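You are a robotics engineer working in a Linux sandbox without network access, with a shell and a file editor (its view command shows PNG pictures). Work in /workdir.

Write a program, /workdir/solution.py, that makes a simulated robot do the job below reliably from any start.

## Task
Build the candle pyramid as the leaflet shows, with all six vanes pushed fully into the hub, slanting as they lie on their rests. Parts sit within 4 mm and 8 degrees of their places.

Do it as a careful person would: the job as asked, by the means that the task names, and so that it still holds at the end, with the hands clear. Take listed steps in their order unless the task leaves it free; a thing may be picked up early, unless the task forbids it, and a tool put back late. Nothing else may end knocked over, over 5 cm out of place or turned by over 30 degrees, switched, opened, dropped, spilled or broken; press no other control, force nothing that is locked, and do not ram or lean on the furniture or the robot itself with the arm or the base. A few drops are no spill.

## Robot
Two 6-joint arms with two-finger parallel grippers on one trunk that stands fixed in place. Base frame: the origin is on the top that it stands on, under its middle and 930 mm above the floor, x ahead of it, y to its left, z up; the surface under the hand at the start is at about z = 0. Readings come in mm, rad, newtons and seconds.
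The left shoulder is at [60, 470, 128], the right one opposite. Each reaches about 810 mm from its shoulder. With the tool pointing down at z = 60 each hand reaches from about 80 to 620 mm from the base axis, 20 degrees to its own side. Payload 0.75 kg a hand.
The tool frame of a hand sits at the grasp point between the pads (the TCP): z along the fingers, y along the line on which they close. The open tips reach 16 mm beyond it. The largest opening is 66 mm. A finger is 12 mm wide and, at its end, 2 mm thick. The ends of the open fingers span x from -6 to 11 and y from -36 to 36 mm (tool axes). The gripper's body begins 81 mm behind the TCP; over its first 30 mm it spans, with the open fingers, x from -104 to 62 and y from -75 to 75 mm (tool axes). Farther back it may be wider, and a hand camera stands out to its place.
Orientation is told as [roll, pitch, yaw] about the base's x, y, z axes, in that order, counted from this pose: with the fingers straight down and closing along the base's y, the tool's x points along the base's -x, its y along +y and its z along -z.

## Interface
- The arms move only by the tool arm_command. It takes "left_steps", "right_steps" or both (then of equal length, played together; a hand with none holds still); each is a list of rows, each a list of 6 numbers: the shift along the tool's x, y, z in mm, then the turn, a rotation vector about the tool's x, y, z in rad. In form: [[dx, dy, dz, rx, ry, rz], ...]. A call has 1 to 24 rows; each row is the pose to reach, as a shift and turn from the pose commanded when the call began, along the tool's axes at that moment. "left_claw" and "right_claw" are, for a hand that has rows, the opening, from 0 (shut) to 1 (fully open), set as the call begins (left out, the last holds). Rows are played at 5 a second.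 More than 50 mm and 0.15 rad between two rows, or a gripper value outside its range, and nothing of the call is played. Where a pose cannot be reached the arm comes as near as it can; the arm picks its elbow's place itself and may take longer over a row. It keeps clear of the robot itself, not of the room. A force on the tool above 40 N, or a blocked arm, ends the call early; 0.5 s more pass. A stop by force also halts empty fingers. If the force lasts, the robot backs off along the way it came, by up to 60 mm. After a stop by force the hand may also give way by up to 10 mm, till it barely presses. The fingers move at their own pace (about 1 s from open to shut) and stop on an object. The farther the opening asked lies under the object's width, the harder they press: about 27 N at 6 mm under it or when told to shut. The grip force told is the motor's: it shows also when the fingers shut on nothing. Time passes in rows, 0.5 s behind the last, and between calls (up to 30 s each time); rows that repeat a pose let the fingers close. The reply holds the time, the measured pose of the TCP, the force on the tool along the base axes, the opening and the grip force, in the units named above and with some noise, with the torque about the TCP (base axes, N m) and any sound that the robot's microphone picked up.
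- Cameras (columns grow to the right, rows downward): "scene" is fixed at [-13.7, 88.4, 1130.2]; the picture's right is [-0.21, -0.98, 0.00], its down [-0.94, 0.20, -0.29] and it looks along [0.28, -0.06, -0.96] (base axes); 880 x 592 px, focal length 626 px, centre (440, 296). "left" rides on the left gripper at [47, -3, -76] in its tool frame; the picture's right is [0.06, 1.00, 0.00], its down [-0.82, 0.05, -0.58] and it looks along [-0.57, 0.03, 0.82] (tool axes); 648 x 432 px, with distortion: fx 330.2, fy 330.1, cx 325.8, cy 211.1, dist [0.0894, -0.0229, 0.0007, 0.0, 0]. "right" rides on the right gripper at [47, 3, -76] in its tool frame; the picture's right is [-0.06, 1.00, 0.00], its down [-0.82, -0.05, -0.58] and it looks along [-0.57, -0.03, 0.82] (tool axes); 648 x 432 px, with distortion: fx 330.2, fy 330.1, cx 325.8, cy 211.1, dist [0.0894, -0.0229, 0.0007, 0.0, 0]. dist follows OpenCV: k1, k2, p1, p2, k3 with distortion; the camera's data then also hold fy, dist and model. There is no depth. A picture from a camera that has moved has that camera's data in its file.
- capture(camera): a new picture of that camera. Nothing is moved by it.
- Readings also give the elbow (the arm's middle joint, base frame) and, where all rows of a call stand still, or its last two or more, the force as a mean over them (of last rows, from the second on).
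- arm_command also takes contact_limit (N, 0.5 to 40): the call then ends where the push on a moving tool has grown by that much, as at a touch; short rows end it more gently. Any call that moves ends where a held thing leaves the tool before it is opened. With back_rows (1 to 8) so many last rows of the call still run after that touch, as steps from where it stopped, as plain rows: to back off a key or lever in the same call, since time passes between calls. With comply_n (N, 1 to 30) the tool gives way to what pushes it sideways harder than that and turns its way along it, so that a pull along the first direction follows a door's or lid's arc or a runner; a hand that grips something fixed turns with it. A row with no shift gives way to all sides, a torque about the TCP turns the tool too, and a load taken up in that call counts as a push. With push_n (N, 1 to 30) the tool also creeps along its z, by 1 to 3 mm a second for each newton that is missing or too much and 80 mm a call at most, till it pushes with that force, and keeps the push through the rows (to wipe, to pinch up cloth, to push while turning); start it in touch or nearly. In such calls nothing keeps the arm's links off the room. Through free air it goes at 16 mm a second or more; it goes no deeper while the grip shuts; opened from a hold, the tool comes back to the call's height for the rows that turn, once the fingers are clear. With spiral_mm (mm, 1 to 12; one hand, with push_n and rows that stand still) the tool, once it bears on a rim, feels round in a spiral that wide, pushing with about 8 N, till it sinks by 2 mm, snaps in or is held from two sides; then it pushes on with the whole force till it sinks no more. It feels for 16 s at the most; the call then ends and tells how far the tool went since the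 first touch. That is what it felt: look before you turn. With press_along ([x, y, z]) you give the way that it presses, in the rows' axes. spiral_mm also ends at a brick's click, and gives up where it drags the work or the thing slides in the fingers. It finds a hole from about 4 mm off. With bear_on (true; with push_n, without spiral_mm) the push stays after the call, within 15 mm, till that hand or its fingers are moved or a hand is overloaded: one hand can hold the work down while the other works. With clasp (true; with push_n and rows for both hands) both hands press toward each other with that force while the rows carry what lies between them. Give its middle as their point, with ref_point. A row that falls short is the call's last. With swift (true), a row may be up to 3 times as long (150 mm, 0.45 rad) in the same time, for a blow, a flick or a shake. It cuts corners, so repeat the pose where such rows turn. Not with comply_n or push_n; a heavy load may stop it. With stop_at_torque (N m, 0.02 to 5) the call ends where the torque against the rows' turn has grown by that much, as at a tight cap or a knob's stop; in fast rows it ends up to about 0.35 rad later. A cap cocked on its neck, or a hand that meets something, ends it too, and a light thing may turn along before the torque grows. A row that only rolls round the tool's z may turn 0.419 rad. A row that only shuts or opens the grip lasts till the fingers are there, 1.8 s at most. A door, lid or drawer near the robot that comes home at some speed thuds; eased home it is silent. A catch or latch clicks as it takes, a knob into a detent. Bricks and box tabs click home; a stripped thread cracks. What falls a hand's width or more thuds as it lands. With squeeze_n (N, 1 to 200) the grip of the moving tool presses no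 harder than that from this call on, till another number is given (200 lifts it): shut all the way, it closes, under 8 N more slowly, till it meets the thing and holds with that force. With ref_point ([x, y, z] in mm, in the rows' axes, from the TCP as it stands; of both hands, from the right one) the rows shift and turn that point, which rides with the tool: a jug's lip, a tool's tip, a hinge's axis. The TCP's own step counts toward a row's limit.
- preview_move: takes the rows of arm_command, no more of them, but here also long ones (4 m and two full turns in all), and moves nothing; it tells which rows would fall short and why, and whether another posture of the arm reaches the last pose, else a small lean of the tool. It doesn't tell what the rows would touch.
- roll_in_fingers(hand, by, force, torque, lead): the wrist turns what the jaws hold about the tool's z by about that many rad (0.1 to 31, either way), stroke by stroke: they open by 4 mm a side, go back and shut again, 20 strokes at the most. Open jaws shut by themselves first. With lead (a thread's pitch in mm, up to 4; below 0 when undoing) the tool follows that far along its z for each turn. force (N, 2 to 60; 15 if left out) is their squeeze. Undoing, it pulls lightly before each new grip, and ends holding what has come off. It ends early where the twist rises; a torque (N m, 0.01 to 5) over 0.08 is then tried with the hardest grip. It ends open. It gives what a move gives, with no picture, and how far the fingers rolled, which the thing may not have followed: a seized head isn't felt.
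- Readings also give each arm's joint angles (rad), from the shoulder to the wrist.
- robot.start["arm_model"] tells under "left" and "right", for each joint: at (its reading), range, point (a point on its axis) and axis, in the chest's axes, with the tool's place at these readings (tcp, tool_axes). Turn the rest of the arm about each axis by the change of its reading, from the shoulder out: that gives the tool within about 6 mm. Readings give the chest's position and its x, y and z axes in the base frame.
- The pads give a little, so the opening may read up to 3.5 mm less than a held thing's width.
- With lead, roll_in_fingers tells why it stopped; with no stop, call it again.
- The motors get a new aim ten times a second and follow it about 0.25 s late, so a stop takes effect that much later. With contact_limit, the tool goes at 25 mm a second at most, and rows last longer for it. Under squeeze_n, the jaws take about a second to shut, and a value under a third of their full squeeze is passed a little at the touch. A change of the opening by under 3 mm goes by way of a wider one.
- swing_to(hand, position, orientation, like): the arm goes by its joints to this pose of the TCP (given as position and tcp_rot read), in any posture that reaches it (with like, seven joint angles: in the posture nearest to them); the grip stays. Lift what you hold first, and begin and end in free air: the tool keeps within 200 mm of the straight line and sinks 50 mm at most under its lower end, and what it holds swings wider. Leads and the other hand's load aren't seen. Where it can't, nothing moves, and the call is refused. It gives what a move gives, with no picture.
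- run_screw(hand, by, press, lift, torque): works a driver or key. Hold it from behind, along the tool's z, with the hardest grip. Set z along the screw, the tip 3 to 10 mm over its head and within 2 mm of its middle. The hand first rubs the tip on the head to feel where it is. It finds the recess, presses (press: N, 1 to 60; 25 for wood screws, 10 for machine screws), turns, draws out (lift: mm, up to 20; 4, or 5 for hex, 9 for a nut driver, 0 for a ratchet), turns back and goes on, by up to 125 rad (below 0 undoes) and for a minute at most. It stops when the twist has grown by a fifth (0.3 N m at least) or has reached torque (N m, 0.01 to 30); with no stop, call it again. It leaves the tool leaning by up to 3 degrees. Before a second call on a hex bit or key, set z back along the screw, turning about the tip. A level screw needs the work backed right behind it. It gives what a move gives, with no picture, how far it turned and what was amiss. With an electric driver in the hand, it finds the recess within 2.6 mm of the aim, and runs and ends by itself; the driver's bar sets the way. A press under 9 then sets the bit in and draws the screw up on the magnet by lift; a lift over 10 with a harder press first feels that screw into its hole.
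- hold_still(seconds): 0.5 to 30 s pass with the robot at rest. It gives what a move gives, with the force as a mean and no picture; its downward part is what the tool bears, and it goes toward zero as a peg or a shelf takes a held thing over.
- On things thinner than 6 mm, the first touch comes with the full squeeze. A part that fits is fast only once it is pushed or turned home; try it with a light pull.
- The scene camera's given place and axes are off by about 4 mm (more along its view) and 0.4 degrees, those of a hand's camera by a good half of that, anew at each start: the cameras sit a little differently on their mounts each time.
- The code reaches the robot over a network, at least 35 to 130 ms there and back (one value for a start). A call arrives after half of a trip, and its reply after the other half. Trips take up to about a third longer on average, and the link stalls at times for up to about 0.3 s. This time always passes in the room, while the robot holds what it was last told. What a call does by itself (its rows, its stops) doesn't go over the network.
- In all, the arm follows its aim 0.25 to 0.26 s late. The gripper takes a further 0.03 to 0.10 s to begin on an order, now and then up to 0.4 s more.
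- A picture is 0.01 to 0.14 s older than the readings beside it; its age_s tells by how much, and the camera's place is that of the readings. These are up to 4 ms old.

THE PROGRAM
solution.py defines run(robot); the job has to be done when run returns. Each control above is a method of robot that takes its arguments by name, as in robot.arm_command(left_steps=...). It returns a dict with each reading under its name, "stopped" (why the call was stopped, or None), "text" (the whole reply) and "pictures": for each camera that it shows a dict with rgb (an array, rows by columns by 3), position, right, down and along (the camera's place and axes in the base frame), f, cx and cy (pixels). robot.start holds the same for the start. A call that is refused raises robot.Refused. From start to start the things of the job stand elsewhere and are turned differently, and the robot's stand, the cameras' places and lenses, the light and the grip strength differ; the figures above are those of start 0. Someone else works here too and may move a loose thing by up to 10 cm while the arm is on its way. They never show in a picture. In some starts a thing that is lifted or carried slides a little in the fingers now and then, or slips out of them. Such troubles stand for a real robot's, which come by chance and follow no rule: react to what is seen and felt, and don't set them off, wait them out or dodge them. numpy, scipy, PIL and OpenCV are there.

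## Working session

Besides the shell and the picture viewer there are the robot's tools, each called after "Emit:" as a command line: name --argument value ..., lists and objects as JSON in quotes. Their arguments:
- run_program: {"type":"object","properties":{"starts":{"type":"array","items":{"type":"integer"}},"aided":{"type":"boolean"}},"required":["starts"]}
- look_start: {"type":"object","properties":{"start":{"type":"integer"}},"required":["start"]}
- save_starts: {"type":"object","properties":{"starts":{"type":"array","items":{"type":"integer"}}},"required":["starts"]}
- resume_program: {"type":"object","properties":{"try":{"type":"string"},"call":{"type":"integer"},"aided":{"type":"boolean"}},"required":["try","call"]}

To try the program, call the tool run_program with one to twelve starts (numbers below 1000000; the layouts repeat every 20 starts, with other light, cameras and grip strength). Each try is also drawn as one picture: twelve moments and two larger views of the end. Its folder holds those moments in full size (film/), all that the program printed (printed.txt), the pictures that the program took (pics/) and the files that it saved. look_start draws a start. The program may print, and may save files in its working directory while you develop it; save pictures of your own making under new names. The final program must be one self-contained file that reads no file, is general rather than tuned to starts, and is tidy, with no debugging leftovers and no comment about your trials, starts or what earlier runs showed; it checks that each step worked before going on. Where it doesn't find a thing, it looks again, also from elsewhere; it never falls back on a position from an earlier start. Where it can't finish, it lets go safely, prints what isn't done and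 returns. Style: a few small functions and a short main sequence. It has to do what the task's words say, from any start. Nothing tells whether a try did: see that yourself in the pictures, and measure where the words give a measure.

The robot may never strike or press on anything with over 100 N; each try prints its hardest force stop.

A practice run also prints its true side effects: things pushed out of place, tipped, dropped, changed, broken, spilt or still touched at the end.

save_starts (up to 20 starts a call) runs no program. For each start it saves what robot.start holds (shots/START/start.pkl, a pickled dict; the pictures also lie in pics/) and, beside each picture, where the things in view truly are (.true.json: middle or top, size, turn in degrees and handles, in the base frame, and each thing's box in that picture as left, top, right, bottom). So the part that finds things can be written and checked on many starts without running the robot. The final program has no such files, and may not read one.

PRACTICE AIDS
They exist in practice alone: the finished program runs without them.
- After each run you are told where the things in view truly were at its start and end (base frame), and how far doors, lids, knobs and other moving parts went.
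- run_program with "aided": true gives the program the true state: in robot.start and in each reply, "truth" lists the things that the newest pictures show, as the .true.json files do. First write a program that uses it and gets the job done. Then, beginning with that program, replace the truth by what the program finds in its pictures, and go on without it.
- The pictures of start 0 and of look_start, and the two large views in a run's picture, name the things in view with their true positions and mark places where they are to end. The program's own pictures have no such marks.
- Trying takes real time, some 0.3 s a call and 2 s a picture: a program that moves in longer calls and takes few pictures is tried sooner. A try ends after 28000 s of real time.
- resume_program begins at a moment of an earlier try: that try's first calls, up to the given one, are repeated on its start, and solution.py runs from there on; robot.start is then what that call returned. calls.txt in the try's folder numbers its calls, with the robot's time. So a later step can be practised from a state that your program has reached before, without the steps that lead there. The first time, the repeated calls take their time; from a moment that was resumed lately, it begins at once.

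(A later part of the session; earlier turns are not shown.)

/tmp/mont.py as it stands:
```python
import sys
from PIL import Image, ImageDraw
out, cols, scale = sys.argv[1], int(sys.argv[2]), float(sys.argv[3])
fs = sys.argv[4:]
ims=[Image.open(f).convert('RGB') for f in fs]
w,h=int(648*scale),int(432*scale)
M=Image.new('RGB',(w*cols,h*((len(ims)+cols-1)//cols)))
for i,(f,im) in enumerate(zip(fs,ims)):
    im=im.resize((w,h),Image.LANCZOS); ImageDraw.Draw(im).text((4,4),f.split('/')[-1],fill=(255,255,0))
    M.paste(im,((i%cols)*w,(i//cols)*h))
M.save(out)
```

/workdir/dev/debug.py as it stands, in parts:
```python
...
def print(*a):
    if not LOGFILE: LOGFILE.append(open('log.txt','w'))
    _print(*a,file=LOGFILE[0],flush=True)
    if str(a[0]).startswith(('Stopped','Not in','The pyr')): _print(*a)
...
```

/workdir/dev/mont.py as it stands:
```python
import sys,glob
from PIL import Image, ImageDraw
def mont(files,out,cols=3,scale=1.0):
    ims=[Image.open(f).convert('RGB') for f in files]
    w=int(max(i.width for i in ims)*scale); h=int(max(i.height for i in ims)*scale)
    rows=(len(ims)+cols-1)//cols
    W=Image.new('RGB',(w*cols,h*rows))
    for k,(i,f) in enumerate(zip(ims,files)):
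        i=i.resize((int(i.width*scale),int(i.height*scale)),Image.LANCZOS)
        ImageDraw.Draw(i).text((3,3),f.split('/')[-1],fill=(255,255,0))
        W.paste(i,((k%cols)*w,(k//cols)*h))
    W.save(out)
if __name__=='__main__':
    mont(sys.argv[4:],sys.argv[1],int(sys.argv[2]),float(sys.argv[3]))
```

Emit:
run_program --starts '[239,221,224,225,226,228,229,230,231,233,234,236]'

```text
start 239: the program ran to its end; ended at 963 s after 693 calls; force stops 0; side effects: none; picture: runs/037_start239/film.png
truly, at the start (base frame, mm): green turntable middle [132.0, 205.0, 84.0], turned 42.0 degrees; carol singer middle [111.0, 48.0, 10.0], turned 94.0 degrees; carol singer middle [416.0, -306.0, 42.0], turned -13.0 degrees; carol singer middle [316.0, -418.0, 30.0], turned -140.0 degrees; turned pillar middle [220.0, 335.0, 81.0], turned -90.0 degrees; turned pillar middle [280.0, 335.0, 81.0], turned -90.0 degrees; turned pillar middle [340.0, 335.0, 81.0], turned -90.0 degrees; turned pillar middle [400.0, 335.0, 81.0], turned -90.0 degrees; roof cross middle [422.0, 205.0, 18.0], turned -45.0 degrees; vane hub middle [452.0, -421.0, 20.0], turned -43.0 degrees; pyramid vane middle [209.0, -195.0, 30.0], turned -91.0 degrees; pyramid vane middle [209.0, -327.0, 30.0], turned -91.0 degrees; pyramid vane middle [279.0, -195.0, 30.0], turned -91.0 degrees; pyramid vane middle [279.0, -327.0, 30.0], turned -91.0 degrees; pyramid vane middle [349.0, -195.0, 30.0], turned -91.0 degrees; pyramid vane middle [349.0, -327.0, 30.0], turned -91.0 degrees
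truly, at the end (base frame, mm): green turntable middle [311.0, -10.0, 103.0], turned 137.0 degrees; carol singer middle [283.0, 16.0, 69.0], turned 56.0 degrees; carol singer middle [347.0, 1.0, 69.0], turned -41.0 degrees; carol singer middle [302.0, -46.0, 69.0], turned -140.0 degrees; turned pillar middle [371.0, -70.0, 87.0], turned 0.0 degrees; turned pillar middle [371.0, 50.0, 87.0], turned -75.0 degrees; turned pillar middle [250.0, -70.0, 87.0], turned 150.0 degrees; turned pillar middle [250.0, 50.0, 87.0], turned -180.0 degrees; roof cross middle [311.0, -9.0, 148.0], turned -135.0 degrees; vane hub middle [311.0, -9.0, 186.0], turned 120.0 degrees; pyramid vane middle [343.0, 45.0, 175.0], turned 59.0 degrees; pyramid vane middle [279.0, -64.0, 176.0], turned -120.0 degrees; pyramid vane middle [374.0, -9.0, 175.0], turned 0.0 degrees; pyramid vane middle [247.0, -8.0, 175.0], turned 179.0 degrees; pyramid vane middle [344.0, -63.0, 175.0], turned -58.0 degrees; pyramid vane middle [280.0, 46.0, 175.0], turned 119.0 degrees
The pyramid is built.

start 221: the program ran to its end; ended at 869 s after 656 calls; force stops 0; side effects: none; picture: runs/037_start221/film.png
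truly, at the start (base frame, mm): green turntable middle [132.0, 232.0, 84.0], turned 13.0 degrees; carol singer middle [404.0, -155.0, 42.0], turned -1.0 degrees; carol singer middle [398.0, -212.0, 42.0], turned 38.0 degrees; carol singer middle [399.0, -354.0, 42.0], turned -170.0 degrees; turned pillar middle [280.0, 335.0, 81.0], turned -90.0 degrees; turned pillar middle [340.0, 335.0, 81.0], turned -90.0 degrees; turned pillar middle [400.0, 335.0, 81.0], turned -90.0 degrees; roof cross middle [422.0, 205.0, 18.0], turned -45.0 degrees; vane hub middle [443.0, -413.0, 20.0], turned 38.0 degrees; pyramid vane middle [209.0, -195.0, 30.0], turned -91.0 degrees; pyramid vane middle [209.0, -327.0, 30.0], turned -91.0 degrees; pyramid vane middle [279.0, -195.0, 30.0], turned -91.0 degrees; pyramid vane middle [279.0, -327.0, 30.0], turned -91.0 degrees; pyramid vane middle [349.0, -195.0, 30.0], turned -91.0 degrees; pyramid vane middle [349.0, -327.0, 30.0], turned -91.0 degrees; pyramid base middle [310.0, -10.0, 27.0], turned -90.0 degrees
truly, at the end (base frame, mm): green turntable middle [310.0, -10.0, 103.0], turned 130.0 degrees; carol singer middle [297.0, -45.0, 69.0], turned 1.0 degrees; carol singer middle [348.0, -3.0, 69.0], turned 171.0 degrees; turned pillar middle [370.0, -70.0, 87.0], turned -15.0 degrees; turned pillar middle [370.0, 50.0, 87.0], turned -75.0 degrees; turned pillar middle [250.0, -70.0, 87.0], turned 165.0 degrees; turned pillar middle [250.0, 50.0, 87.0], turned 164.0 degrees; roof cross middle [310.0, -9.0, 148.0], turned -135.0 degrees; vane hub middle [310.0, -9.0, 186.0], turned 175.0 degrees; pyramid vane middle [348.0, 42.0, 175.0], turned 53.0 degrees; pyramid vane middle [275.0, -61.0, 176.0], turned -124.0 degrees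; pyramid vane middle [374.0, -15.0, 175.0], turned -6.0 degrees; pyramid vane middle [246.0, -2.0, 175.0], turned 173.0 degrees; pyramid vane middle [338.0, -67.0, 175.0], turned -64.0 degrees; pyramid vane middle [285.0, 49.0, 175.0], turned 113.0 degrees; long cardboard box middle [340.0, -730.0, 100.0], turned -178.0 degrees
The pyramid is built.

start 224: the program ran to its end; ended at 894 s after 648 calls; force stops 0; side effects: none; picture: runs/037_start224/film.png
truly, at the start (base frame, mm): green turntable middle [144.0, 245.0, 84.0], turned 168.0 degrees; carol singer middle [132.0, -100.0, 30.0], turned 87.0 degrees; carol singer middle [310.0, -385.0, 30.0], turned -52.0 degrees; carol singer middle [444.0, -58.0, 42.0], turned -96.0 degrees; turned pillar middle [220.0, 385.0, 81.0], turned -90.0 degrees; turned pillar middle [280.0, 385.0, 81.0], turned -90.0 degrees; turned pillar middle [340.0, 385.0, 81.0], turned -90.0 degrees; turned pillar middle [400.0, 385.0, 81.0], turned -90.0 degrees; roof cross middle [422.0, 255.0, 18.0], turned -45.0 degrees; vane hub middle [442.0, -345.0, 29.0], turned 123.0 degrees; pyramid vane middle [209.0, -145.0, 30.0], turned -91.0 degrees; pyramid vane middle [209.0, -277.0, 30.0], turned -91.0 degrees; pyramid vane middle [279.0, -145.0, 30.0], turned -91.0 degrees; pyramid vane middle [279.0, -277.0, 30.0], turned -91.0 degrees; pyramid vane middle [349.0, -145.0, 30.0], turned -91.0 degrees; pyramid vane middle [349.0, -277.0, 30.0], turned -91.0 degrees
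truly, at the end (base frame, mm): green turntable middle [310.0, 40.0, 103.0], turned -118.0 degrees; carol singer middle [290.0, 72.0, 69.0], turned 89.0 degrees; carol singer middle [292.0, 6.0, 69.0], turned -80.0 degrees; turned pillar middle [370.0, -20.0, 87.0], turned 0.0 degrees; turned pillar middle [371.0, 100.0, 87.0], turned -165.0 degrees; turned pillar middle [251.0, -20.0, 87.0], turned 165.0 degrees; turned pillar middle [250.0, 100.0, 87.0], turned 165.0 degrees; roof cross middle [311.0, 40.0, 148.0], turned -135.0 degrees; vane hub middle [311.0, 40.0, 186.0], turned -65.0 degrees; pyramid vane middle [348.0, 91.0, 175.0], turned 53.0 degrees; pyramid vane middle [273.0, -11.0, 176.0], turned -127.0 degrees; pyramid vane middle [374.0, 34.0, 175.0], turned -6.0 degrees; pyramid vane middle [247.0, 47.0, 175.0], turned 173.0 degrees; pyramid vane middle [338.0, -17.0, 176.0], turned -64.0 degrees; pyramid vane middle [285.0, 98.0, 175.0], turned 113.0 degrees; long cardboard box middle [340.0, -680.0, 100.0], turned -178.0 degrees
The pyramid is built.

start 225: the program ran to its end; ended at 942 s after 635 calls; force stops 0; side effects: none; picture: runs/037_start225/film.png
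truly, at the start (base frame, mm): green turntable middle [111.0, 144.0, 77.0], turned 3.0 degrees; carol singer middle [337.0, -364.0, 30.0], turned -115.0 degrees; carol singer middle [401.0, -191.0, 42.0], turned 87.0 degrees; carol singer middle [445.0, -292.0, 42.0], turned 88.0 degrees; turned pillar middle [280.0, 385.0, 81.0], turned -90.0 degrees; turned pillar middle [340.0, 385.0, 81.0], turned -90.0 degrees; turned pillar middle [400.0, 385.0, 81.0], turned -90.0 degrees; roof cross middle [422.0, 255.0, 18.0], turned -45.0 degrees; vane hub middle [431.0, -375.0, 20.0], turned 75.0 degrees; pyramid vane middle [209.0, -145.0, 30.0], turned -91.0 degrees; pyramid vane middle [209.0, -277.0, 30.0], turned -91.0 degrees; pyramid vane middle [279.0, -145.0, 30.0], turned -91.0 degrees; pyramid vane middle [279.0, -277.0, 30.0], turned -91.0 degrees; pyramid vane middle [349.0, -145.0, 30.0], turned -91.0 degrees; pyramid vane middle [349.0, -277.0, 30.0], turned -91.0 degrees; pyramid base middle [310.0, 40.0, 27.0], turned -90.0 degrees
truly, at the end (base frame, mm): green turntable middle [310.0, 40.0, 103.0], turned 123.0 degrees; carol singer middle [290.0, 72.0, 69.0], turned 26.0 degrees; carol singer middle [348.0, 42.0, 69.0], turned 60.0 degrees; carol singer middle [293.0, 6.0, 69.0], turned 166.0 degrees; turned pillar middle [371.0, -20.0, 87.0], turned -15.0 degrees; turned pillar middle [371.0, 100.0, 87.0], turned -90.0 degrees; turned pillar middle [251.0, -20.0, 87.0], turned 165.0 degrees; turned pillar middle [250.0, 100.0, 87.0], turned -180.0 degrees; roof cross middle [311.0, 40.0, 148.0], turned -45.0 degrees; vane hub middle [310.0, 39.0, 186.0], turned -68.0 degrees; pyramid vane middle [351.0, 89.0, 175.0], turned 50.0 degrees;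 pyramid vane middle [272.0, -10.0, 175.0], turned -128.0 degrees; pyramid vane middle [374.0, 30.0, 175.0], turned -9.0 degrees; pyramid vane middle [247.0, 50.0, 175.0], turned 170.0 degrees; pyramid vane middle [334.0, -20.0, 175.0], turned -68.0 degrees; pyramid vane middle [288.0, 99.0, 176.0], turned 110.0 degrees
The pyramid is built.

start 226: the program ran to its end; ended at 888 s after 647 calls; force stops 0; side effects: none; picture: runs/037_start226/film.png
truly, at the start (base frame, mm): green turntable middle [146.0, 93.0, 77.0], turned 134.0 degrees; carol singer middle [501.0, 28.0, 42.0], turned 123.0 degrees; carol singer middle [457.0, -153.0, 42.0], turned 80.0 degrees; carol singer middle [229.0, -78.0, 42.0], turned -88.0 degrees; turned pillar middle [270.0, 335.0, 81.0], turned -90.0 degrees; turned pillar middle [330.0, 335.0, 81.0], turned -90.0 degrees; turned pillar middle [390.0, 335.0, 81.0], turned -90.0 degrees; turned pillar middle [450.0, 335.0, 81.0], turned -90.0 degrees; roof cross middle [472.0, 205.0, 18.0], turned -45.0 degrees; vane hub middle [468.0, -361.0, 32.0], turned 30.0 degrees; pyramid vane middle [259.0, -195.0, 30.0], turned -91.0 degrees; pyramid vane middle [259.0, -327.0, 30.0], turned -91.0 degrees; pyramid vane middle [329.0, -195.0, 30.0], turned -91.0 degrees; pyramid vane middle [329.0, -327.0, 30.0], turned -91.0 degrees; pyramid vane middle [399.0, -195.0, 30.0], turned -91.0 degrees; pyramid vane middle [399.0, -327.0, 30.0], turned -91.0 degrees
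truly, at the end (base frame, mm): green turntable middle [361.0, -10.0, 103.0], turned 112.0 degrees; carol singer middle [346.0, 25.0, 69.0], turned 93.0 degrees; carol singer middle [337.0, -40.0, 69.0], turned 116.0 degrees; carol singer middle [398.0, -15.0, 69.0], turned -129.0 degrees; turned pillar middle [420.0, -70.0, 87.0], turned -15.0 degrees; turned pillar middle [420.0, 50.0, 87.0], turned -60.0 degrees; turned pillar middle [300.0, -70.0, 87.0], turned 165.0 degrees; turned pillar middle [300.0, 50.0, 87.0], turned -165.0 degrees; roof cross middle [361.0, -10.0, 148.0], turned -45.0 degrees; vane hub middle [361.0, -10.0, 186.0], turned 168.0 degrees; pyramid vane middle [404.0, 36.0, 175.0], turned 46.0 degrees; pyramid vane middle [318.0, -56.0, 176.0], turned -132.0 degrees; pyramid vane middle [423.0, -23.0, 175.0], turned -12.0 degrees; pyramid vane middle [299.0, 5.0, 175.0], turned 166.0 degrees; pyramid vane middle [381.0, -70.0, 175.0], turned -71.0 degrees; pyramid vane middle [343.0, 51.0, 175.0], turned 106.0 degrees
The pyramid is built.

start 228: the program ran to its end; ended at 947 s after 647 calls; force stops 0; side effects: none; picture: runs/037_start228/film.png
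truly, at the start (base frame, mm): green turntable middle [136.0, 279.0, 77.0], turned 134.0 degrees; carol singer middle [414.0, -161.0, 42.0], turned 109.0 degrees; carol singer middle [115.0, -278.0, 10.0], turned 92.0 degrees; carol singer middle [383.0, -212.0, 22.0], turned 90.0 degrees; turned pillar middle [280.0, 385.0, 81.0], turned -90.0 degrees; turned pillar middle [340.0, 385.0, 81.0], turned -90.0 degrees; turned pillar middle [400.0, 385.0, 81.0], turned -90.0 degrees; roof cross middle [422.0, 255.0, 18.0], turned -45.0 degrees; pyramid vane middle [209.0, -145.0, 30.0], turned -91.0 degrees; pyramid vane middle [209.0, -277.0, 30.0], turned -91.0 degrees; pyramid vane middle [279.0, -145.0, 30.0], turned -91.0 degrees; pyramid vane middle [279.0, -277.0, 30.0], turned -91.0 degrees; pyramid vane middle [349.0, -145.0, 30.0], turned -91.0 degrees; pyramid vane middle [349.0, -277.0, 30.0], turned -91.0 degrees; pyramid base middle [310.0, 40.0, 27.0], turned -90.0 degrees; pyramid parts board middle [340.0, 40.0, 18.0], turned -90.0 degrees
truly, at the end (base frame, mm): green turntable middle [310.0, 40.0, 103.0], turned -120.0 degrees; carol singer middle [291.0, 73.0, 69.0], turned -175.0 degrees; carol singer middle [291.0, 7.0, 69.0], turned -70.0 degrees; carol singer middle [348.0, 40.0, 69.0], turned 36.0 degrees; turned pillar middle [370.0, -20.0, 87.0], turned 0.0 degrees; turned pillar middle [370.0, 100.0, 87.0], turned -165.0 degrees; turned pillar middle [250.0, -20.0, 87.0], turned 165.0 degrees; turned pillar middle [250.0, 100.0, 87.0], turned 165.0 degrees; roof cross middle [311.0, 40.0, 148.0], turned -135.0 degrees; vane hub middle [310.0, 40.0, 186.0], turned -2.0 degrees; pyramid vane middle [345.0, 94.0, 175.0], turned 56.0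 degrees; pyramid vane middle [276.0, -14.0, 175.0], turned -122.0 degrees; pyramid vane middle [373.0, 37.0, 175.0], turned -3.0 degrees; pyramid vane middle [247.0, 44.0, 175.0], turned 176.0 degrees; pyramid vane middle [339.0, -16.0, 175.0], turned -63.0 degrees; pyramid vane middle [281.0, 97.0, 175.0], turned 116.0 degrees
The pyramid is built.

start 229: the program ran to its end; ended at 947 s after 671 calls; force stops 0; side effects: none; picture: runs/037_start229/film.png
truly, at the start (base frame, mm): green turntable middle [196.0, 208.0, 79.0], turned -111.0 degrees; carol singer middle [505.0, -24.0, 42.0], turned -140.0 degrees; carol singer middle [213.0, -272.0, 42.0], turned -26.0 degrees; carol singer middle [490.0, -260.0, 45.0], turned -90.0 degrees; turned pillar middle [270.0, 335.0, 81.0], turned -90.0 degrees; turned pillar middle [330.0, 335.0, 81.0], turned -90.0 degrees; turned pillar middle [390.0, 335.0, 81.0], turned -90.0 degrees; turned pillar middle [450.0, 335.0, 81.0], turned -90.0 degrees; roof cross middle [472.0, 205.0, 18.0], turned -45.0 degrees; vane hub middle [189.0, -356.0, 26.0], turned 59.0 degrees; pyramid vane middle [259.0, -195.0, 30.0], turned -91.0 degrees; pyramid vane middle [259.0, -327.0, 30.0], turned -91.0 degrees; pyramid vane middle [329.0, -195.0, 30.0], turned -91.0 degrees; pyramid vane middle [329.0, -327.0, 30.0], turned -91.0 degrees; pyramid vane middle [399.0, -195.0, 30.0], turned -91.0 degrees; pyramid vane middle [399.0, -327.0, 30.0], turned -91.0 degrees
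truly, at the end (base frame, mm): green turntable middle [360.0, -10.0, 103.0], turned -17.0 degrees; carol singer middle [397.0, -21.0, 69.0], turned -111.0 degrees; carol singer middle [351.0, 27.0, 69.0], turned 63.0 degrees; carol singer middle [333.0, -36.0, 69.0], turned -13.0 degrees; turned pillar middle [420.0, -70.0, 87.0], turned 10.0 degrees; turned pillar middle [420.0, 50.0, 87.0], turned -60.0 degrees; turned pillar middle [300.0, -70.0, 87.0], turned 165.0 degrees; turned pillar middle [300.0, 50.0, 87.0], turned -176.0 degrees; roof cross middle [360.0, -9.0, 148.0], turned -45.0 degrees; vane hub middle [360.0, -10.0, 186.0], turned -69.0 degrees; pyramid vane middle [423.0, -21.0, 175.0], turned -10.0 degrees; pyramid vane middle [298.0, 1.0, 175.0], turned 169.0 degrees; pyramid vane middle [383.0, -69.0, 175.0], turned -69.0 degrees; pyramid vane middle [338.0, 50.0, 175.0], turned 110.0 degrees; pyramid vane middle [321.0, -60.0, 175.0], turned -128.0 degrees; pyramid vane middle [401.0, 39.0, 175.0], turned 50.0 degrees
The pyramid is built.

start 230: the program ran to its end; ended at 1054 s after 611 calls; force stops 0; side effects: none; picture: runs/037_start230/film.png
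truly, at the start (base frame, mm): green turntable middle [204.0, 236.0, 84.0], turned -90.0 degrees; carol singer middle [160.0, -168.0, 30.0], turned -38.0 degrees; carol singer middle [492.0, -427.0, 10.0], turned 0.0 degrees; carol singer middle [164.0, -377.0, 10.0], turned 92.0 degrees; turned pillar middle [270.0, 335.0, 81.0], turned -90.0 degrees; turned pillar middle [330.0, 335.0, 81.0], turned -90.0 degrees; turned pillar middle [390.0, 335.0, 81.0], turned -90.0 degrees; turned pillar middle [450.0, 335.0, 81.0], turned -90.0 degrees; roof cross middle [472.0, 205.0, 18.0], turned -45.0 degrees; vane hub middle [490.0, -335.0, 32.0], turned -90.0 degrees; pyramid vane middle [259.0, -195.0, 30.0], turned -91.0 degrees; pyramid vane middle [259.0, -327.0, 30.0], turned -91.0 degrees; pyramid vane middle [329.0, -195.0, 30.0], turned -91.0 degrees; pyramid vane middle [329.0, -327.0, 30.0], turned -91.0 degrees; pyramid vane middle [399.0, -195.0, 30.0], turned -91.0 degrees; pyramid vane middle [399.0, -327.0, 30.0], turned -91.0 degrees
truly, at the end (base frame, mm): green turntable middle [361.0, -10.0, 103.0], turned -17.0 degrees; carol singer middle [397.0, -21.0, 69.0], turned 52.0 degrees; carol singer middle [333.0, -37.0, 69.0], turned 168.0 degrees; carol singer middle [111.0, -402.0, 10.0], turned -62.0 degrees; turned pillar middle [270.0, 335.0, 81.0], turned -90.0 degrees; turned pillar middle [330.0, 335.0, 81.0], turned -90.0 degrees; turned pillar middle [390.0, 335.0, 81.0], turned -90.0 degrees; turned pillar middle [450.0, 335.0, 81.0], turned -90.0 degrees; roof cross middle [472.0, 205.0, 18.0], turned -45.0 degrees; vane hub middle [549.0, -489.0, 20.0], turned -120.0 degrees; pyramid vane middle [259.0, -195.0, 30.0], turned -91.0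 degrees; pyramid vane middle [259.0, -327.0, 30.0], turned -91.0 degrees; pyramid vane middle [329.0, -195.0, 30.0], turned -91.0 degrees; pyramid vane middle [329.0, -327.0, 30.0], turned -91.0 degrees; pyramid vane middle [399.0, -195.0, 30.0], turned -91.0 degrees; pyramid vane middle [399.0, -327.0, 30.0], turned -91.0 degrees
Setback: the right arm was stopped: a pose was out of reach
Setback: the singer is not as it was seen
Setback: the singer is not where it was seen
Setback: the singer is not where it was seen
Setback: the singer was not found
Setback: the singer is not where it was seen
Setback: the singer was not found
Setback: the singer is not where it was seen
Setback: the singer was not found
Setback: the singer is not where it was seen
Setback: the singer was not found
Setback: the singer is not where it was seen
Setback: the singer was not found
Setback: the singer is not where it was seen
Setback: the singer is not where it was seen
Setback: the singer was not found
Setback: the singer is not where it was seen
Setback: the singer was not found
Setback: the singer is not where it was seen
Stopped: the singer step could not be finished
Not in place: 1 x hub, 1 x singer, 4 x pillar, 1 x cross, 6 x vane

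start 231: the program ran to its end; ended at 843 s after 634 calls; force stops 0; side effects: none; picture: runs/037_start231/film.png
truly, at the start (base frame, mm): green turntable middle [145.0, 249.0, 84.0], turned 124.0 degrees; carol singer middle [440.0, -90.0, 45.0], turned -90.0 degrees; carol singer middle [448.0, -332.0, 42.0], turned 89.0 degrees; carol singer middle [452.0, -43.0, 42.0], turned 15.0 degrees; turned pillar middle [220.0, 385.0, 81.0], turned -90.0 degrees; turned pillar middle [280.0, 385.0, 81.0], turned -90.0 degrees; turned pillar middle [340.0, 385.0, 81.0], turned -90.0 degrees; turned pillar middle [400.0, 385.0, 81.0], turned -90.0 degrees; roof cross middle [422.0, 255.0, 18.0], turned -45.0 degrees; vane hub middle [127.0, -323.0, 20.0], turned -170.0 degrees; pyramid vane middle [209.0, -145.0, 30.0], turned -91.0 degrees; pyramid vane middle [209.0, -277.0, 30.0], turned -91.0 degrees; pyramid vane middle [279.0, -145.0, 30.0], turned -91.0 degrees; pyramid vane middle [279.0, -277.0, 30.0], turned -91.0 degrees; pyramid vane middle [349.0, -145.0, 30.0], turned -91.0 degrees; pyramid vane middle [349.0, -277.0, 30.0], turned -91.0 degrees
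truly, at the end (base frame, mm): green turntable middle [310.0, 40.0, 103.0], turned -120.0 degrees; carol singer middle [291.0, 73.0, 69.0], turned -59.0 degrees; carol singer middle [291.0, 7.0, 69.0], turned 177.0 degrees; carol singer middle [348.0, 40.0, 69.0], turned -31.0 degrees; turned pillar middle [370.0, -20.0, 87.0], turned 0.0 degrees; turned pillar middle [370.0, 100.0, 87.0], turned -90.0 degrees; turned pillar middle [250.0, -20.0, 87.0], turned 165.0 degrees; turned pillar middle [250.0, 100.0, 87.0], turned -180.0 degrees; roof cross middle [310.0, 40.0, 148.0], turned -45.0 degrees; vane hub middle [310.0, 41.0, 186.0], turned -7.0 degrees; pyramid vane middle [350.0, 91.0, 175.0], turned 52.0 degrees; pyramid vane middle [273.0, -10.0, 176.0], turned -127.0 degrees; pyramid vane middle [374.0, 32.0, 175.0], turned -7.0 degrees; pyramid vane middle [248.0, 50.0, 176.0], turned 171.0 degrees; pyramid vane middle [336.0, -18.0, 175.0], turned -67.0 degrees; pyramid vane middle [287.0, 99.0, 175.0], turned 112.0 degrees
The pyramid is built.

start 233: the program ran to its end; ended at 1012 s after 720 calls; force stops 0; side effects: none; picture: runs/037_start233/film.png
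truly, at the start (base frame, mm): green turntable middle [155.0, 221.0, 77.0], turned 116.0 degrees; carol singer middle [508.0, 15.0, 42.0], turned 16.0 degrees; carol singer middle [506.0, -433.0, 10.0], turned 5.0 degrees; carol singer middle [220.0, -99.0, 42.0], turned 98.0 degrees; turned pillar middle [270.0, 335.0, 81.0], turned -90.0 degrees; turned pillar middle [330.0, 335.0, 81.0], turned -90.0 degrees; turned pillar middle [390.0, 335.0, 81.0], turned -90.0 degrees; turned pillar middle [450.0, 335.0, 81.0], turned -90.0 degrees; roof cross middle [472.0, 205.0, 18.0], turned -45.0 degrees; vane hub middle [490.0, -335.0, 32.0], turned -90.0 degrees; pyramid vane middle [259.0, -195.0, 30.0], turned -91.0 degrees; pyramid vane middle [259.0, -327.0, 30.0], turned -91.0 degrees; pyramid vane middle [329.0, -195.0, 30.0], turned -91.0 degrees; pyramid vane middle [329.0, -327.0, 30.0], turned -91.0 degrees; pyramid vane middle [399.0, -195.0, 30.0], turned -91.0 degrees; pyramid vane middle [399.0, -327.0, 30.0], turned -91.0 degrees
truly, at the end (base frame, mm): green turntable middle [361.0, -10.0, 103.0], turned -129.0 degrees; carol singer middle [347.0, 25.0, 69.0], turned -23.0 degrees; carol singer middle [337.0, -40.0, 69.0], turned 153.0 degrees; carol singer middle [398.0, -16.0, 69.0], turned 25.0 degrees; turned pillar middle [421.0, -70.0, 87.0], turned 0.0 degrees; turned pillar middle [421.0, 50.0, 87.0], turned -60.0 degrees; turned pillar middle [300.0, -70.0, 87.0], turned 165.0 degrees; turned pillar middle [300.0, 50.0, 87.0], turned -165.0 degrees; roof cross middle [361.0, -10.0, 148.0], turned -135.0 degrees; vane hub middle [361.0, -10.0, 186.0], turned 53.0 degrees; pyramid vane middle [400.0, 40.0, 175.0], turned 51.0 degrees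; pyramid vane middle [324.0, -61.0, 176.0], turned -126.0 degrees; pyramid vane middle [424.0, -18.0, 175.0], turned -7.0 degrees; pyramid vane middle [298.0, -1.0, 175.0], turned 171.0 degrees; pyramid vane middle [387.0, -68.0, 175.0], turned -66.0 degrees; pyramid vane middle [337.0, 49.0, 175.0], turned 111.0 degrees
Setback: the fingers were held back on their way to the singer
Setback: the right arm cannot reach
The pyramid is built.

start 234: the program ran to its end; ended at 1039 s after 692 calls; force stops 0; side effects: none; picture: runs/037_start234/film.png
truly, at the start (base frame, mm): green turntable middle [141.0, 178.0, 84.0], turned 95.0 degrees; carol singer middle [496.0, -239.0, 22.0], turned -90.0 degrees; carol singer middle [142.0, -201.0, 30.0], turned 10.0 degrees; carol singer middle [496.0, -292.0, 22.0], turned 90.0 degrees; turned pillar middle [220.0, 285.0, 81.0], turned -90.0 degrees; turned pillar middle [280.0, 285.0, 81.0], turned -90.0 degrees; turned pillar middle [340.0, 285.0, 81.0], turned -90.0 degrees; turned pillar middle [400.0, 285.0, 81.0], turned -90.0 degrees; roof cross middle [422.0, 155.0, 18.0], turned -45.0 degrees; vane hub middle [421.0, -468.0, 20.0], turned 41.0 degrees; pyramid vane middle [209.0, -245.0, 30.0], turned -91.0 degrees; pyramid vane middle [209.0, -377.0, 30.0], turned -91.0 degrees; pyramid vane middle [279.0, -245.0, 30.0], turned -91.0 degrees; pyramid vane middle [279.0, -377.0, 30.0], turned -91.0 degrees; pyramid vane middle [349.0, -245.0, 30.0], turned -91.0 degrees; pyramid vane middle [349.0, -377.0, 30.0], turned -91.0 degrees
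truly, at the end (base frame, mm): green turntable middle [310.0, -60.0, 103.0], turned 107.0 degrees; carol singer middle [284.0, -88.0, 69.0], turned 54.0 degrees; carol singer middle [299.0, -23.0, 69.0], turned 57.0 degrees; carol singer middle [347.0, -68.0, 69.0], turned 102.0 degrees; turned pillar middle [371.0, -120.0, 87.0], turned 165.0 degrees; turned pillar middle [370.0, 0.0, 87.0], turned -180.0 degrees; turned pillar middle [250.0, -120.0, 87.0], turned 154.0 degrees; turned pillar middle [250.0, 0.0, 87.0], turned 178.0 degrees; roof cross middle [310.0, -59.0, 148.0], turned -135.0 degrees; vane hub middle [310.0, -60.0, 186.0], turned 172.0 degrees; pyramid vane middle [373.0, -70.0, 175.0], turned -9.0 degrees; pyramid vane middle [247.0, -50.0, 175.0], turned 170.0 degrees; pyramid vane middle [334.0, -119.0, 175.0], turned -68.0 degrees; pyramid vane middle [287.0, -1.0, 175.0], turned 111.0 degrees; pyramid vane middle [272.0, -111.0, 175.0], turned -126.0 degrees; pyramid vane middle [350.0, -10.0, 175.0], turned 51.0 degrees
The pyramid is built.

start 236: the program ran to its end; ended at 857 s after 619 calls; force stops 0; side effects: none; picture: runs/037_start236/film.png
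truly, at the start (base frame, mm): green turntable middle [121.0, 88.0, 79.0], turned -8.0 degrees; carol singer middle [400.0, -253.0, 42.0], turned 32.0 degrees; carol singer middle [399.0, -172.0, 42.0], turned 118.0 degrees; carol singer middle [229.0, -364.0, 30.0], turned -30.0 degrees; turned pillar middle [220.0, 385.0, 81.0], turned -90.0 degrees; turned pillar middle [280.0, 385.0, 81.0], turned -90.0 degrees; turned pillar middle [340.0, 385.0, 81.0], turned -90.0 degrees; turned pillar middle [400.0, 385.0, 81.0], turned -90.0 degrees; roof cross middle [422.0, 255.0, 18.0], turned -45.0 degrees; vane hub middle [385.0, -384.0, 20.0], turned 160.0 degrees; pyramid vane middle [209.0, -145.0, 30.0], turned -91.0 degrees; pyramid vane middle [209.0, -277.0, 30.0], turned -91.0 degrees; pyramid vane middle [279.0, -145.0, 30.0], turned -91.0 degrees; pyramid vane middle [279.0, -277.0, 30.0], turned -91.0 degrees; pyramid vane middle [349.0, -145.0, 30.0], turned -91.0 degrees; pyramid vane middle [349.0, -277.0, 30.0], turned -91.0 degrees
truly, at the end (base frame, mm): green turntable middle [310.0, 40.0, 103.0], turned 10.0 degrees; carol singer middle [298.0, 5.0, 69.0], turned 102.0 degrees; carol singer middle [348.0, 47.0, 69.0], turned 96.0 degrees; carol singer middle [286.0, 69.0, 69.0], turned 102.0 degrees; turned pillar middle [370.0, -20.0, 87.0], turned 0.0 degrees; turned pillar middle [370.0, 100.0, 87.0], turned -165.0 degrees; turned pillar middle [250.0, -20.0, 87.0], turned 165.0 degrees; turned pillar middle [250.0, 100.0, 87.0], turned 165.0 degrees; roof cross middle [311.0, 40.0, 148.0], turned -135.0 degrees; vane hub middle [311.0, 41.0, 186.0], turned -2.0 degrees; pyramid vane middle [345.0, 94.0, 175.0], turned 57.0 degrees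; pyramid vane middle [276.0, -13.0, 176.0], turned -123.0 degrees; pyramid vane middle [374.0, 39.0, 175.0], turned -2.0 degrees; pyramid vane middle [247.0, 44.0, 175.0], turned 176.0 degrees; pyramid vane middle [341.0, -16.0, 175.0], turned -61.0 degrees; pyramid vane middle [282.0, 97.0, 175.0], turned 117.0 degrees
The pyramid is built.
```

View /workdir/runs/037_start230/film.png

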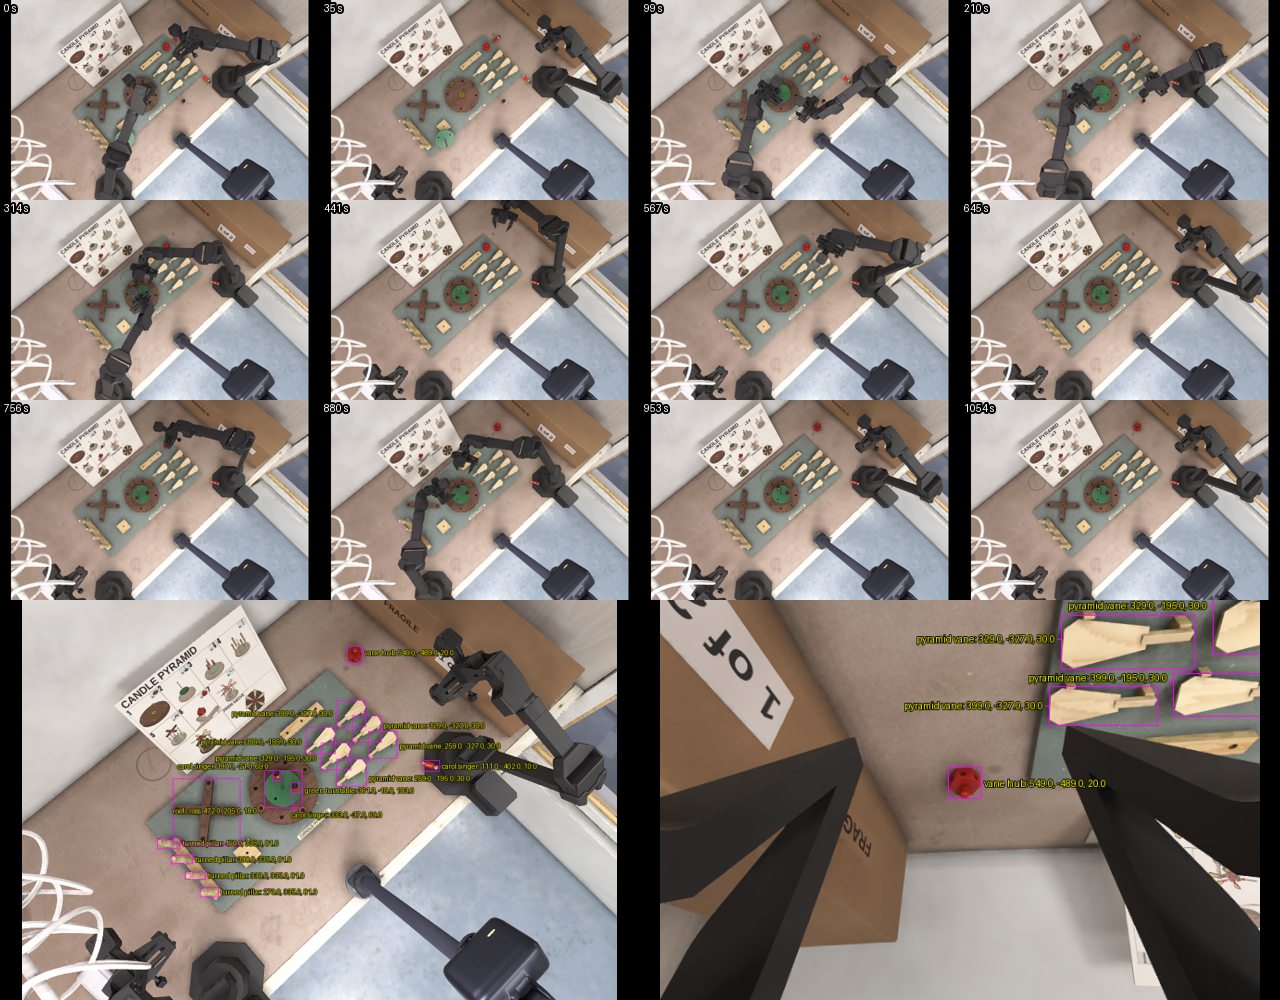

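```bash
cd /workdir; cp solution.py bak/solution_clean_037.py; cp -r src bak/src_o; python3 /tmp/mont.py /tmp/m2.png 2 1.0 $(for r in 037_start221 037_start224; do ls runs/$r/pics/*_left.png | sort -V | tail -1; ls runs/$r/pics/*_right.png | sort -V | tail -1; done); ls runs/037_start230/pics | grep png | sort -V | awk -F_ '$1>=60 && $1<=230' | tr '\n' ' '
```

```text
060_right.png 064_left.png 065_right.png 068_left.png 069_right.png 071_left.png 072_right.png 075_left.png 076_right.png 078_left.png 079_right.png 082_left.png 083_right.png 085_left.png 086_right.png 092_left.png 093_right.png 094_scene.png 095_left.png 096_right.png 098_right.png 101_right.png 112_scene.png 113_left.png 114_right.png 116_right.png 120_right.png 121_scene.png 122_left.png 123_right.png 125_right.png 128_right.png 138_left.png 139_right.png 142_left.png 143_right.png 145_left.png 146_right.png 149_left.png 150_right.png 155_left.png 156_right.png 157_scene.png 158_left.png 159_right.png 161_right.png 165_left.png 174_left.png 175_right.png 178_left.png 179_right.png 181_left.png 182_right.png 185_left.png 186_right.png 191_left.png 192_right.png 193_scene.png 194_left.png 195_right.png 197_right.png 200_right.png 201_scene.png 202_left.png 203_right.png 207_right.png 209_right.png 213_right.png 215_right.png 216_scene.png 217_left.png 218_right.png 222_right.png 224_right.png 226_scene.png 228_left.png 230_left.png 
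```

View /tmp/m2.png

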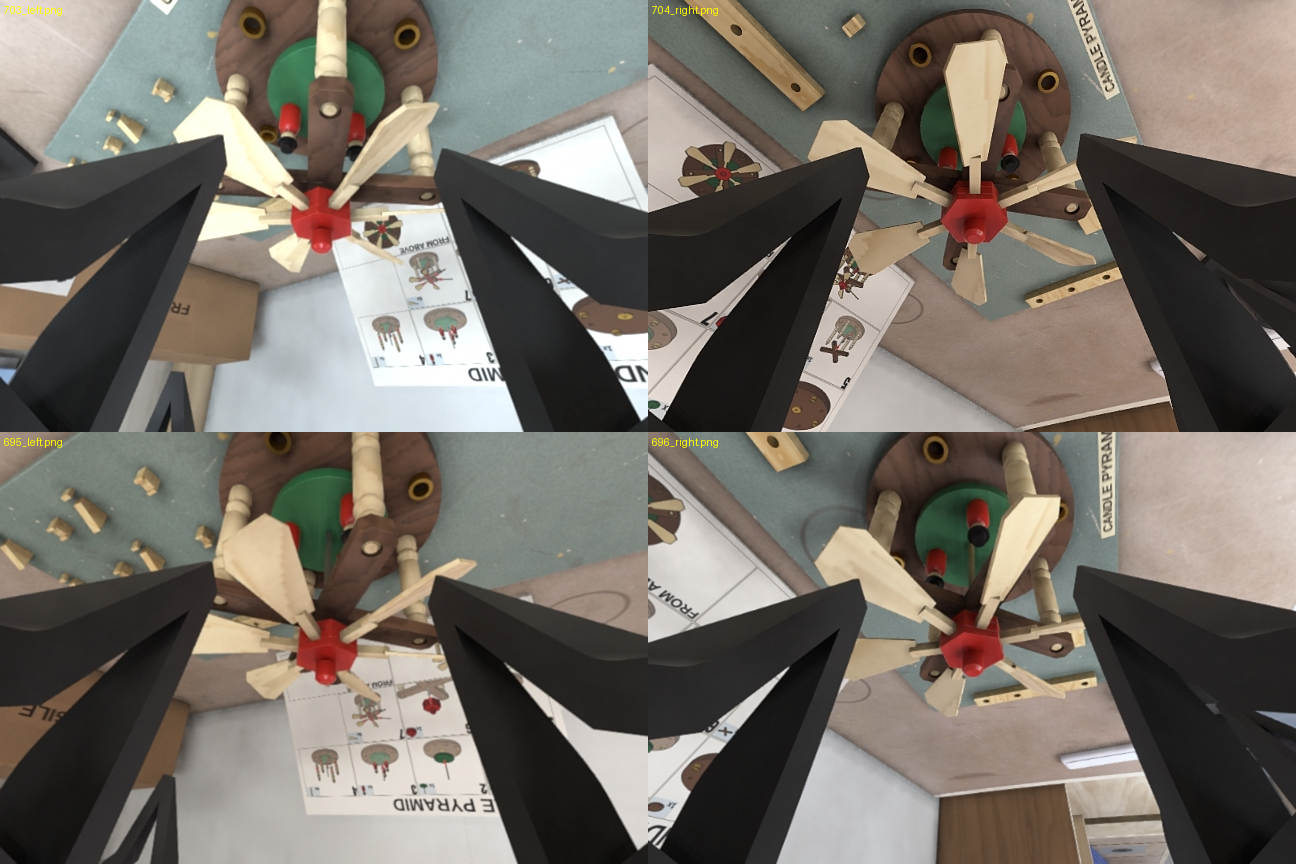

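```bash
cd /workdir; P=runs/037_start230/pics; python3 /tmp/mont.py /tmp/m.png 3 0.75 $P/193_scene.png $P/197_right.png $P/200_right.png $P/201_scene.png $P/207_right.png $P/209_right.png $P/213_right.png $P/215_right.png $P/216_scene.png; python3 - <<'E'
import glob,cv2,numpy as np
for f in sorted(glob.glob('/workdir/runs/037_start230/pics/*_scene.png'),key=lambda f:int(f.split('/')[-1].split('_')[0])):
    im=cv2.imread(f).astype(int); m=((im[...,2]>1.9*im[...,1])&(im[...,2]>90)).astype(np.uint8)
    n,l,s,c=cv2.connectedComponentsWithStats(m)
    print(f.split('/')[-1][:4],[(int(x),int(y),int(a)) for (x,y),a in zip(c[1:],s[1:,4]) if a>30 and x>440])
E
```

```text
000_ [(486, 116, 108), (459, 138, 417), (575, 232, 137), (507, 302, 38)]
001_ [(486, 116, 108), (459, 138, 416), (575, 232, 136), (507, 302, 38)]
007_ [(486, 116, 108), (459, 138, 417), (575, 232, 134), (507, 302, 39)]
008_ [(486, 116, 108), (459, 138, 418), (575, 232, 135), (507, 302, 38)]
094_ [(487, 116, 102), (459, 138, 396), (575, 232, 136), (508, 302, 33)]
112_ [(486, 116, 108), (459, 138, 417), (576, 232, 131), (507, 302, 38)]
121_ [(486, 116, 106), (459, 138, 415), (602, 243, 122), (507, 302, 38)]
157_ [(459, 138, 411), (508, 302, 36)]
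193_ [(459, 134, 241), (602, 243, 129)]
201_ [(459, 138, 413), (602, 243, 129)]
216_ [(459, 138, 409), (601, 243, 128)]
226_ [(459, 138, 418), (602, 243, 129)]
250_ [(459, 138, 419), (601, 243, 129)]
262_ [(459, 138, 419), (602, 243, 129)]
272_ [(459, 138, 418), (601, 243, 128)]
296_ [(459, 138, 419), (602, 243, 130)]
308_ [(459, 138, 417), (602, 243, 129)]
318_ [(459, 138, 418), (602, 243, 129)]
342_ [(459, 138, 418), (601, 243, 129)]
354_ [(455, 134, 153), (601, 243, 128)]
364_ [(459, 138, 417), (601, 243, 128)]
388_ [(459, 138, 416), (602, 243, 129)]
400_ [(457, 139, 350), (602, 243, 129)]
410_ [(459, 138, 416), (602, 243, 130)]
433_ [(459, 138, 419), (602, 243, 129)]
466_ [(495, 79, 220), (602, 243, 129)]
476_ [(491, 79, 410), (601, 243, 128)]
542_ [(491, 79, 398), (602, 243, 129)]
549_ [(491, 79, 401)]
559_ [(491, 79, 406), (602, 243, 129)]
582_ [(491, 79, 406), (602, 243, 129)]
596_ [(491, 79, 402), (602, 243, 129)]
606_ [(491, 79, 407), (602, 243, 129)]
629_ [(491, 79, 406), (602, 243, 129)]
```

View /tmp/m.png

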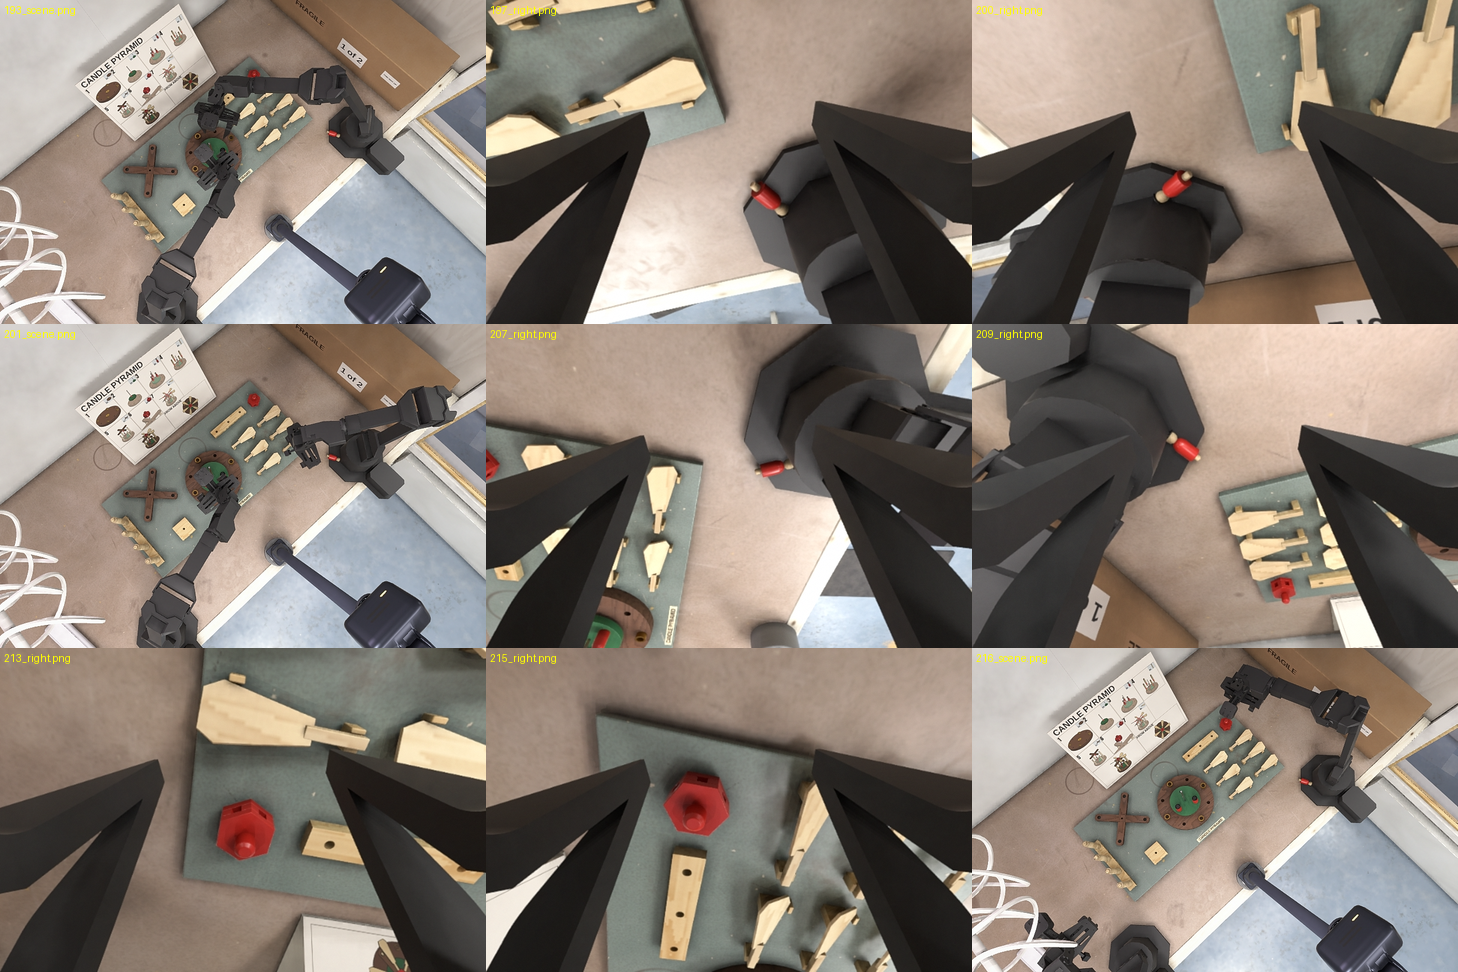

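```bash
cd /workdir; grep -n "def spot_lost" -A48 src/g_bench.py | cut -d- -f2- ; grep -n "^def viewpoint" -A30 src/h_plan.py | cut -d- -f2-; grep -n "def identify" -A26 src/g_bench.py | cut -d- -f2-; grep -n "def patches" -A24 src/*.py | cut -d- -f3-
```

```text
259:def spot_lost(bench, view):
    """Give a rough place to each lost part that shows in the view."""
    for part in bench.parts:
        found = [] if part.found else recognise(view, part)
        if found:
            part.T, part.found, part.sure = found[0][1], True, False
            view.bodies.append(part)
112:def viewpoint(bench, arm, points, distance, dip, azimuth=None, across=None, avoid=(), shun=()):
    """A tool pose from which the hand's camera sees the points past `avoid`, and that keeps out of `shun`."""
    target = np.mean(points, 0)
    options = np.array(list(itertools.product(range(-180, 180, 15), range(10, 90, 10), (1, 1.25, 1.55, 1.9))), float)
    options[:, 2] *= distance
    poses = []
    for turned, down, far in options:
        R = tool_axes(turned, 55 - down)
        poses.append(pose(target - R @ apply(arm.camera.T, far * Z), R))
    q = arm.joints_for(np.array(poses))
    costs = ((options[:, 1] - dip) / 25) ** 2 + 2.5 * (options[:, 2] / distance - 1)
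    costs += arm.strain(q) + 0.2 * travel(q, arm.q)
    if azimuth is not None:
        costs += 2 - 2 * np.cos(rad(options[:, 0]) - azimuth)
    if across is not None:
        costs += 1.5 * np.cos(rad(options[:, 0]) - across) ** 2

    def hindrance(k):
        arm.show(q[k])
        obstacles = [b for b in bench.things() if b is not bench.other(arm).held] + list(avoid)
        eye, gap = apply(arm.hand.T, arm.camera.T[:3, 3]), clearance(arm.bodies[:4], obstacles + list(shun), 45)
        arm.show()
        hidden = cast(obstacles, eye, unit(points - eye))[0] < np.linalg.norm(points - eye, axis=1) - 12
        return np.inf if gap < 22 else (1 - gap / 45) + 6 * hidden.mean()

    best, _ = cheapest(costs, hindrance)
    if best is None:
        raise Failed(f'no place from which the {arm.name} hand can look')
    return poses[best]


230:def identify(views, part):
    """Fit the part to the patch of its colour in the last view; True if the pictures bear that out."""
    part.ride(None)
    for view in views:
        view.bodies = [b for b in view.bodies if b is not part] + [part]
    tried, results, found = [], [(0, 0, part.T)], recognise(views[-1], part)
    for score, T in [(found[0][0] if found else 1, part.T)] + found:
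        doubtful = max(results, key=lambda r: r[0])[1] < 0.9
        if len(tried) < (60 if doubtful else 6) and all(differ(part.kind, T, other) for other in tried):
            tried.append(T)
            part.T = T
            fit = Fit(views, [part], {part: part.spread(4, 9)})
            fit.sweep(budget=3000)
            fit.sweep(0.5, 1000)
            fit.refine((6, 3, 2))
            results.append((fit.merit(part) * score * borne_out(fit, part), fit.support(part)[0], part.T))
    best, _, part.T = max(results, key=lambda r: r[0])
    part.found = part.sure = best > 0
    if part.kind.two_sided and part.T[2, 2] < 0:
        part.flip()
    part.unsink(views[-1].eye(), 30)
    return part.sure


def differ(kind, A, B):
    turned = angle_between(A[:3, 2], B[:3, 2]) if kind.round else deg(norm(offset(A, B)[3:]))
    return turned > 15 or norm(apply(A, kind.middle) - apply(B, kind.middle)) > kind.radius / 2
src/f_parts.py:104:def patches(view, kind, others):
    """The middles of the patches of a kind's colour that the other bodies do not account for."""
    mask = cv2.morphologyEx((view.materials[::2, ::2] == kind.colour).astype('u1'), cv2.MORPH_OPEN, np.ones((2, 2)))
    cells = np.argwhere(mask)
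    if not len(cells):
        return []
    depth, material = view.expect(cells[:, ::-1] * 2, others)[:2]
    mask[tuple(cells[np.isin(material, [kind.colour, MATERIAL['robot'], MATERIAL['unknown']])].T)] = 0
    area = np.zeros(mask.shape)
    area[tuple(cells.T)] = (2 * depth / view.f[0]) ** 2
    mask = cv2.morphologyEx(mask, cv2.MORPH_OPEN, np.ones((2, 2)))
    count, labels, _, middles = cv2.connectedComponentsWithStats(mask)
    areas = np.bincount(labels.ravel(), area.ravel(), count)
    return [2 * middles[k] for k in np.argsort(-areas) if k and areas[k] > 2.5 * kind.radius][:6]


def guesses(view, kind, pixel, others, storey):
    """Ways in which a part may lie at this pixel and about this high, as (area explained, share borne out, pose)."""
    spot = view.on_level(pixel, storey)[0]
    ground = max(storey + 30 - cast(others, spot + 30 * Z, -Z[None])[0][0], 0)
    if not storey - 35 < ground < view.eye()[2] - 60:
        return []
    depth = norm(spot - view.eye())
    cell = kind.radius / 16 * view.f[0] / depth
    grid = pixel + cell * np.moveaxis(np.mgrid[-26:27, -26:27], 0, -1)[..., ::-1]
```

```bash
cd /workdir; P=runs/037_start230/pics; L=$(ls $P/*.png | sort -V | awk -F/ '{n=$NF+0; if(n>=433 && n<=467) print}'); echo $L | tr ' ' '\n' | wc -l; python3 /tmp/mont.py /tmp/m.png 4 0.56 $P/112_scene.png $P/116_right.png $P/120_right.png $P/121_scene.png $L; sed -n 108,116p runs/037_start230/calls.txt | tr '\n' ';'
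```

```text
12
108 225.5 s capture;109 227.0 s arm_command;110 229.5 s arm_command;111 230.7 s arm_command;112 231.9 s arm_command;113 233.8 s arm_command;114 235.6 s arm_command;115 242.7 s arm_command;116 243.5 s arm_command;
```

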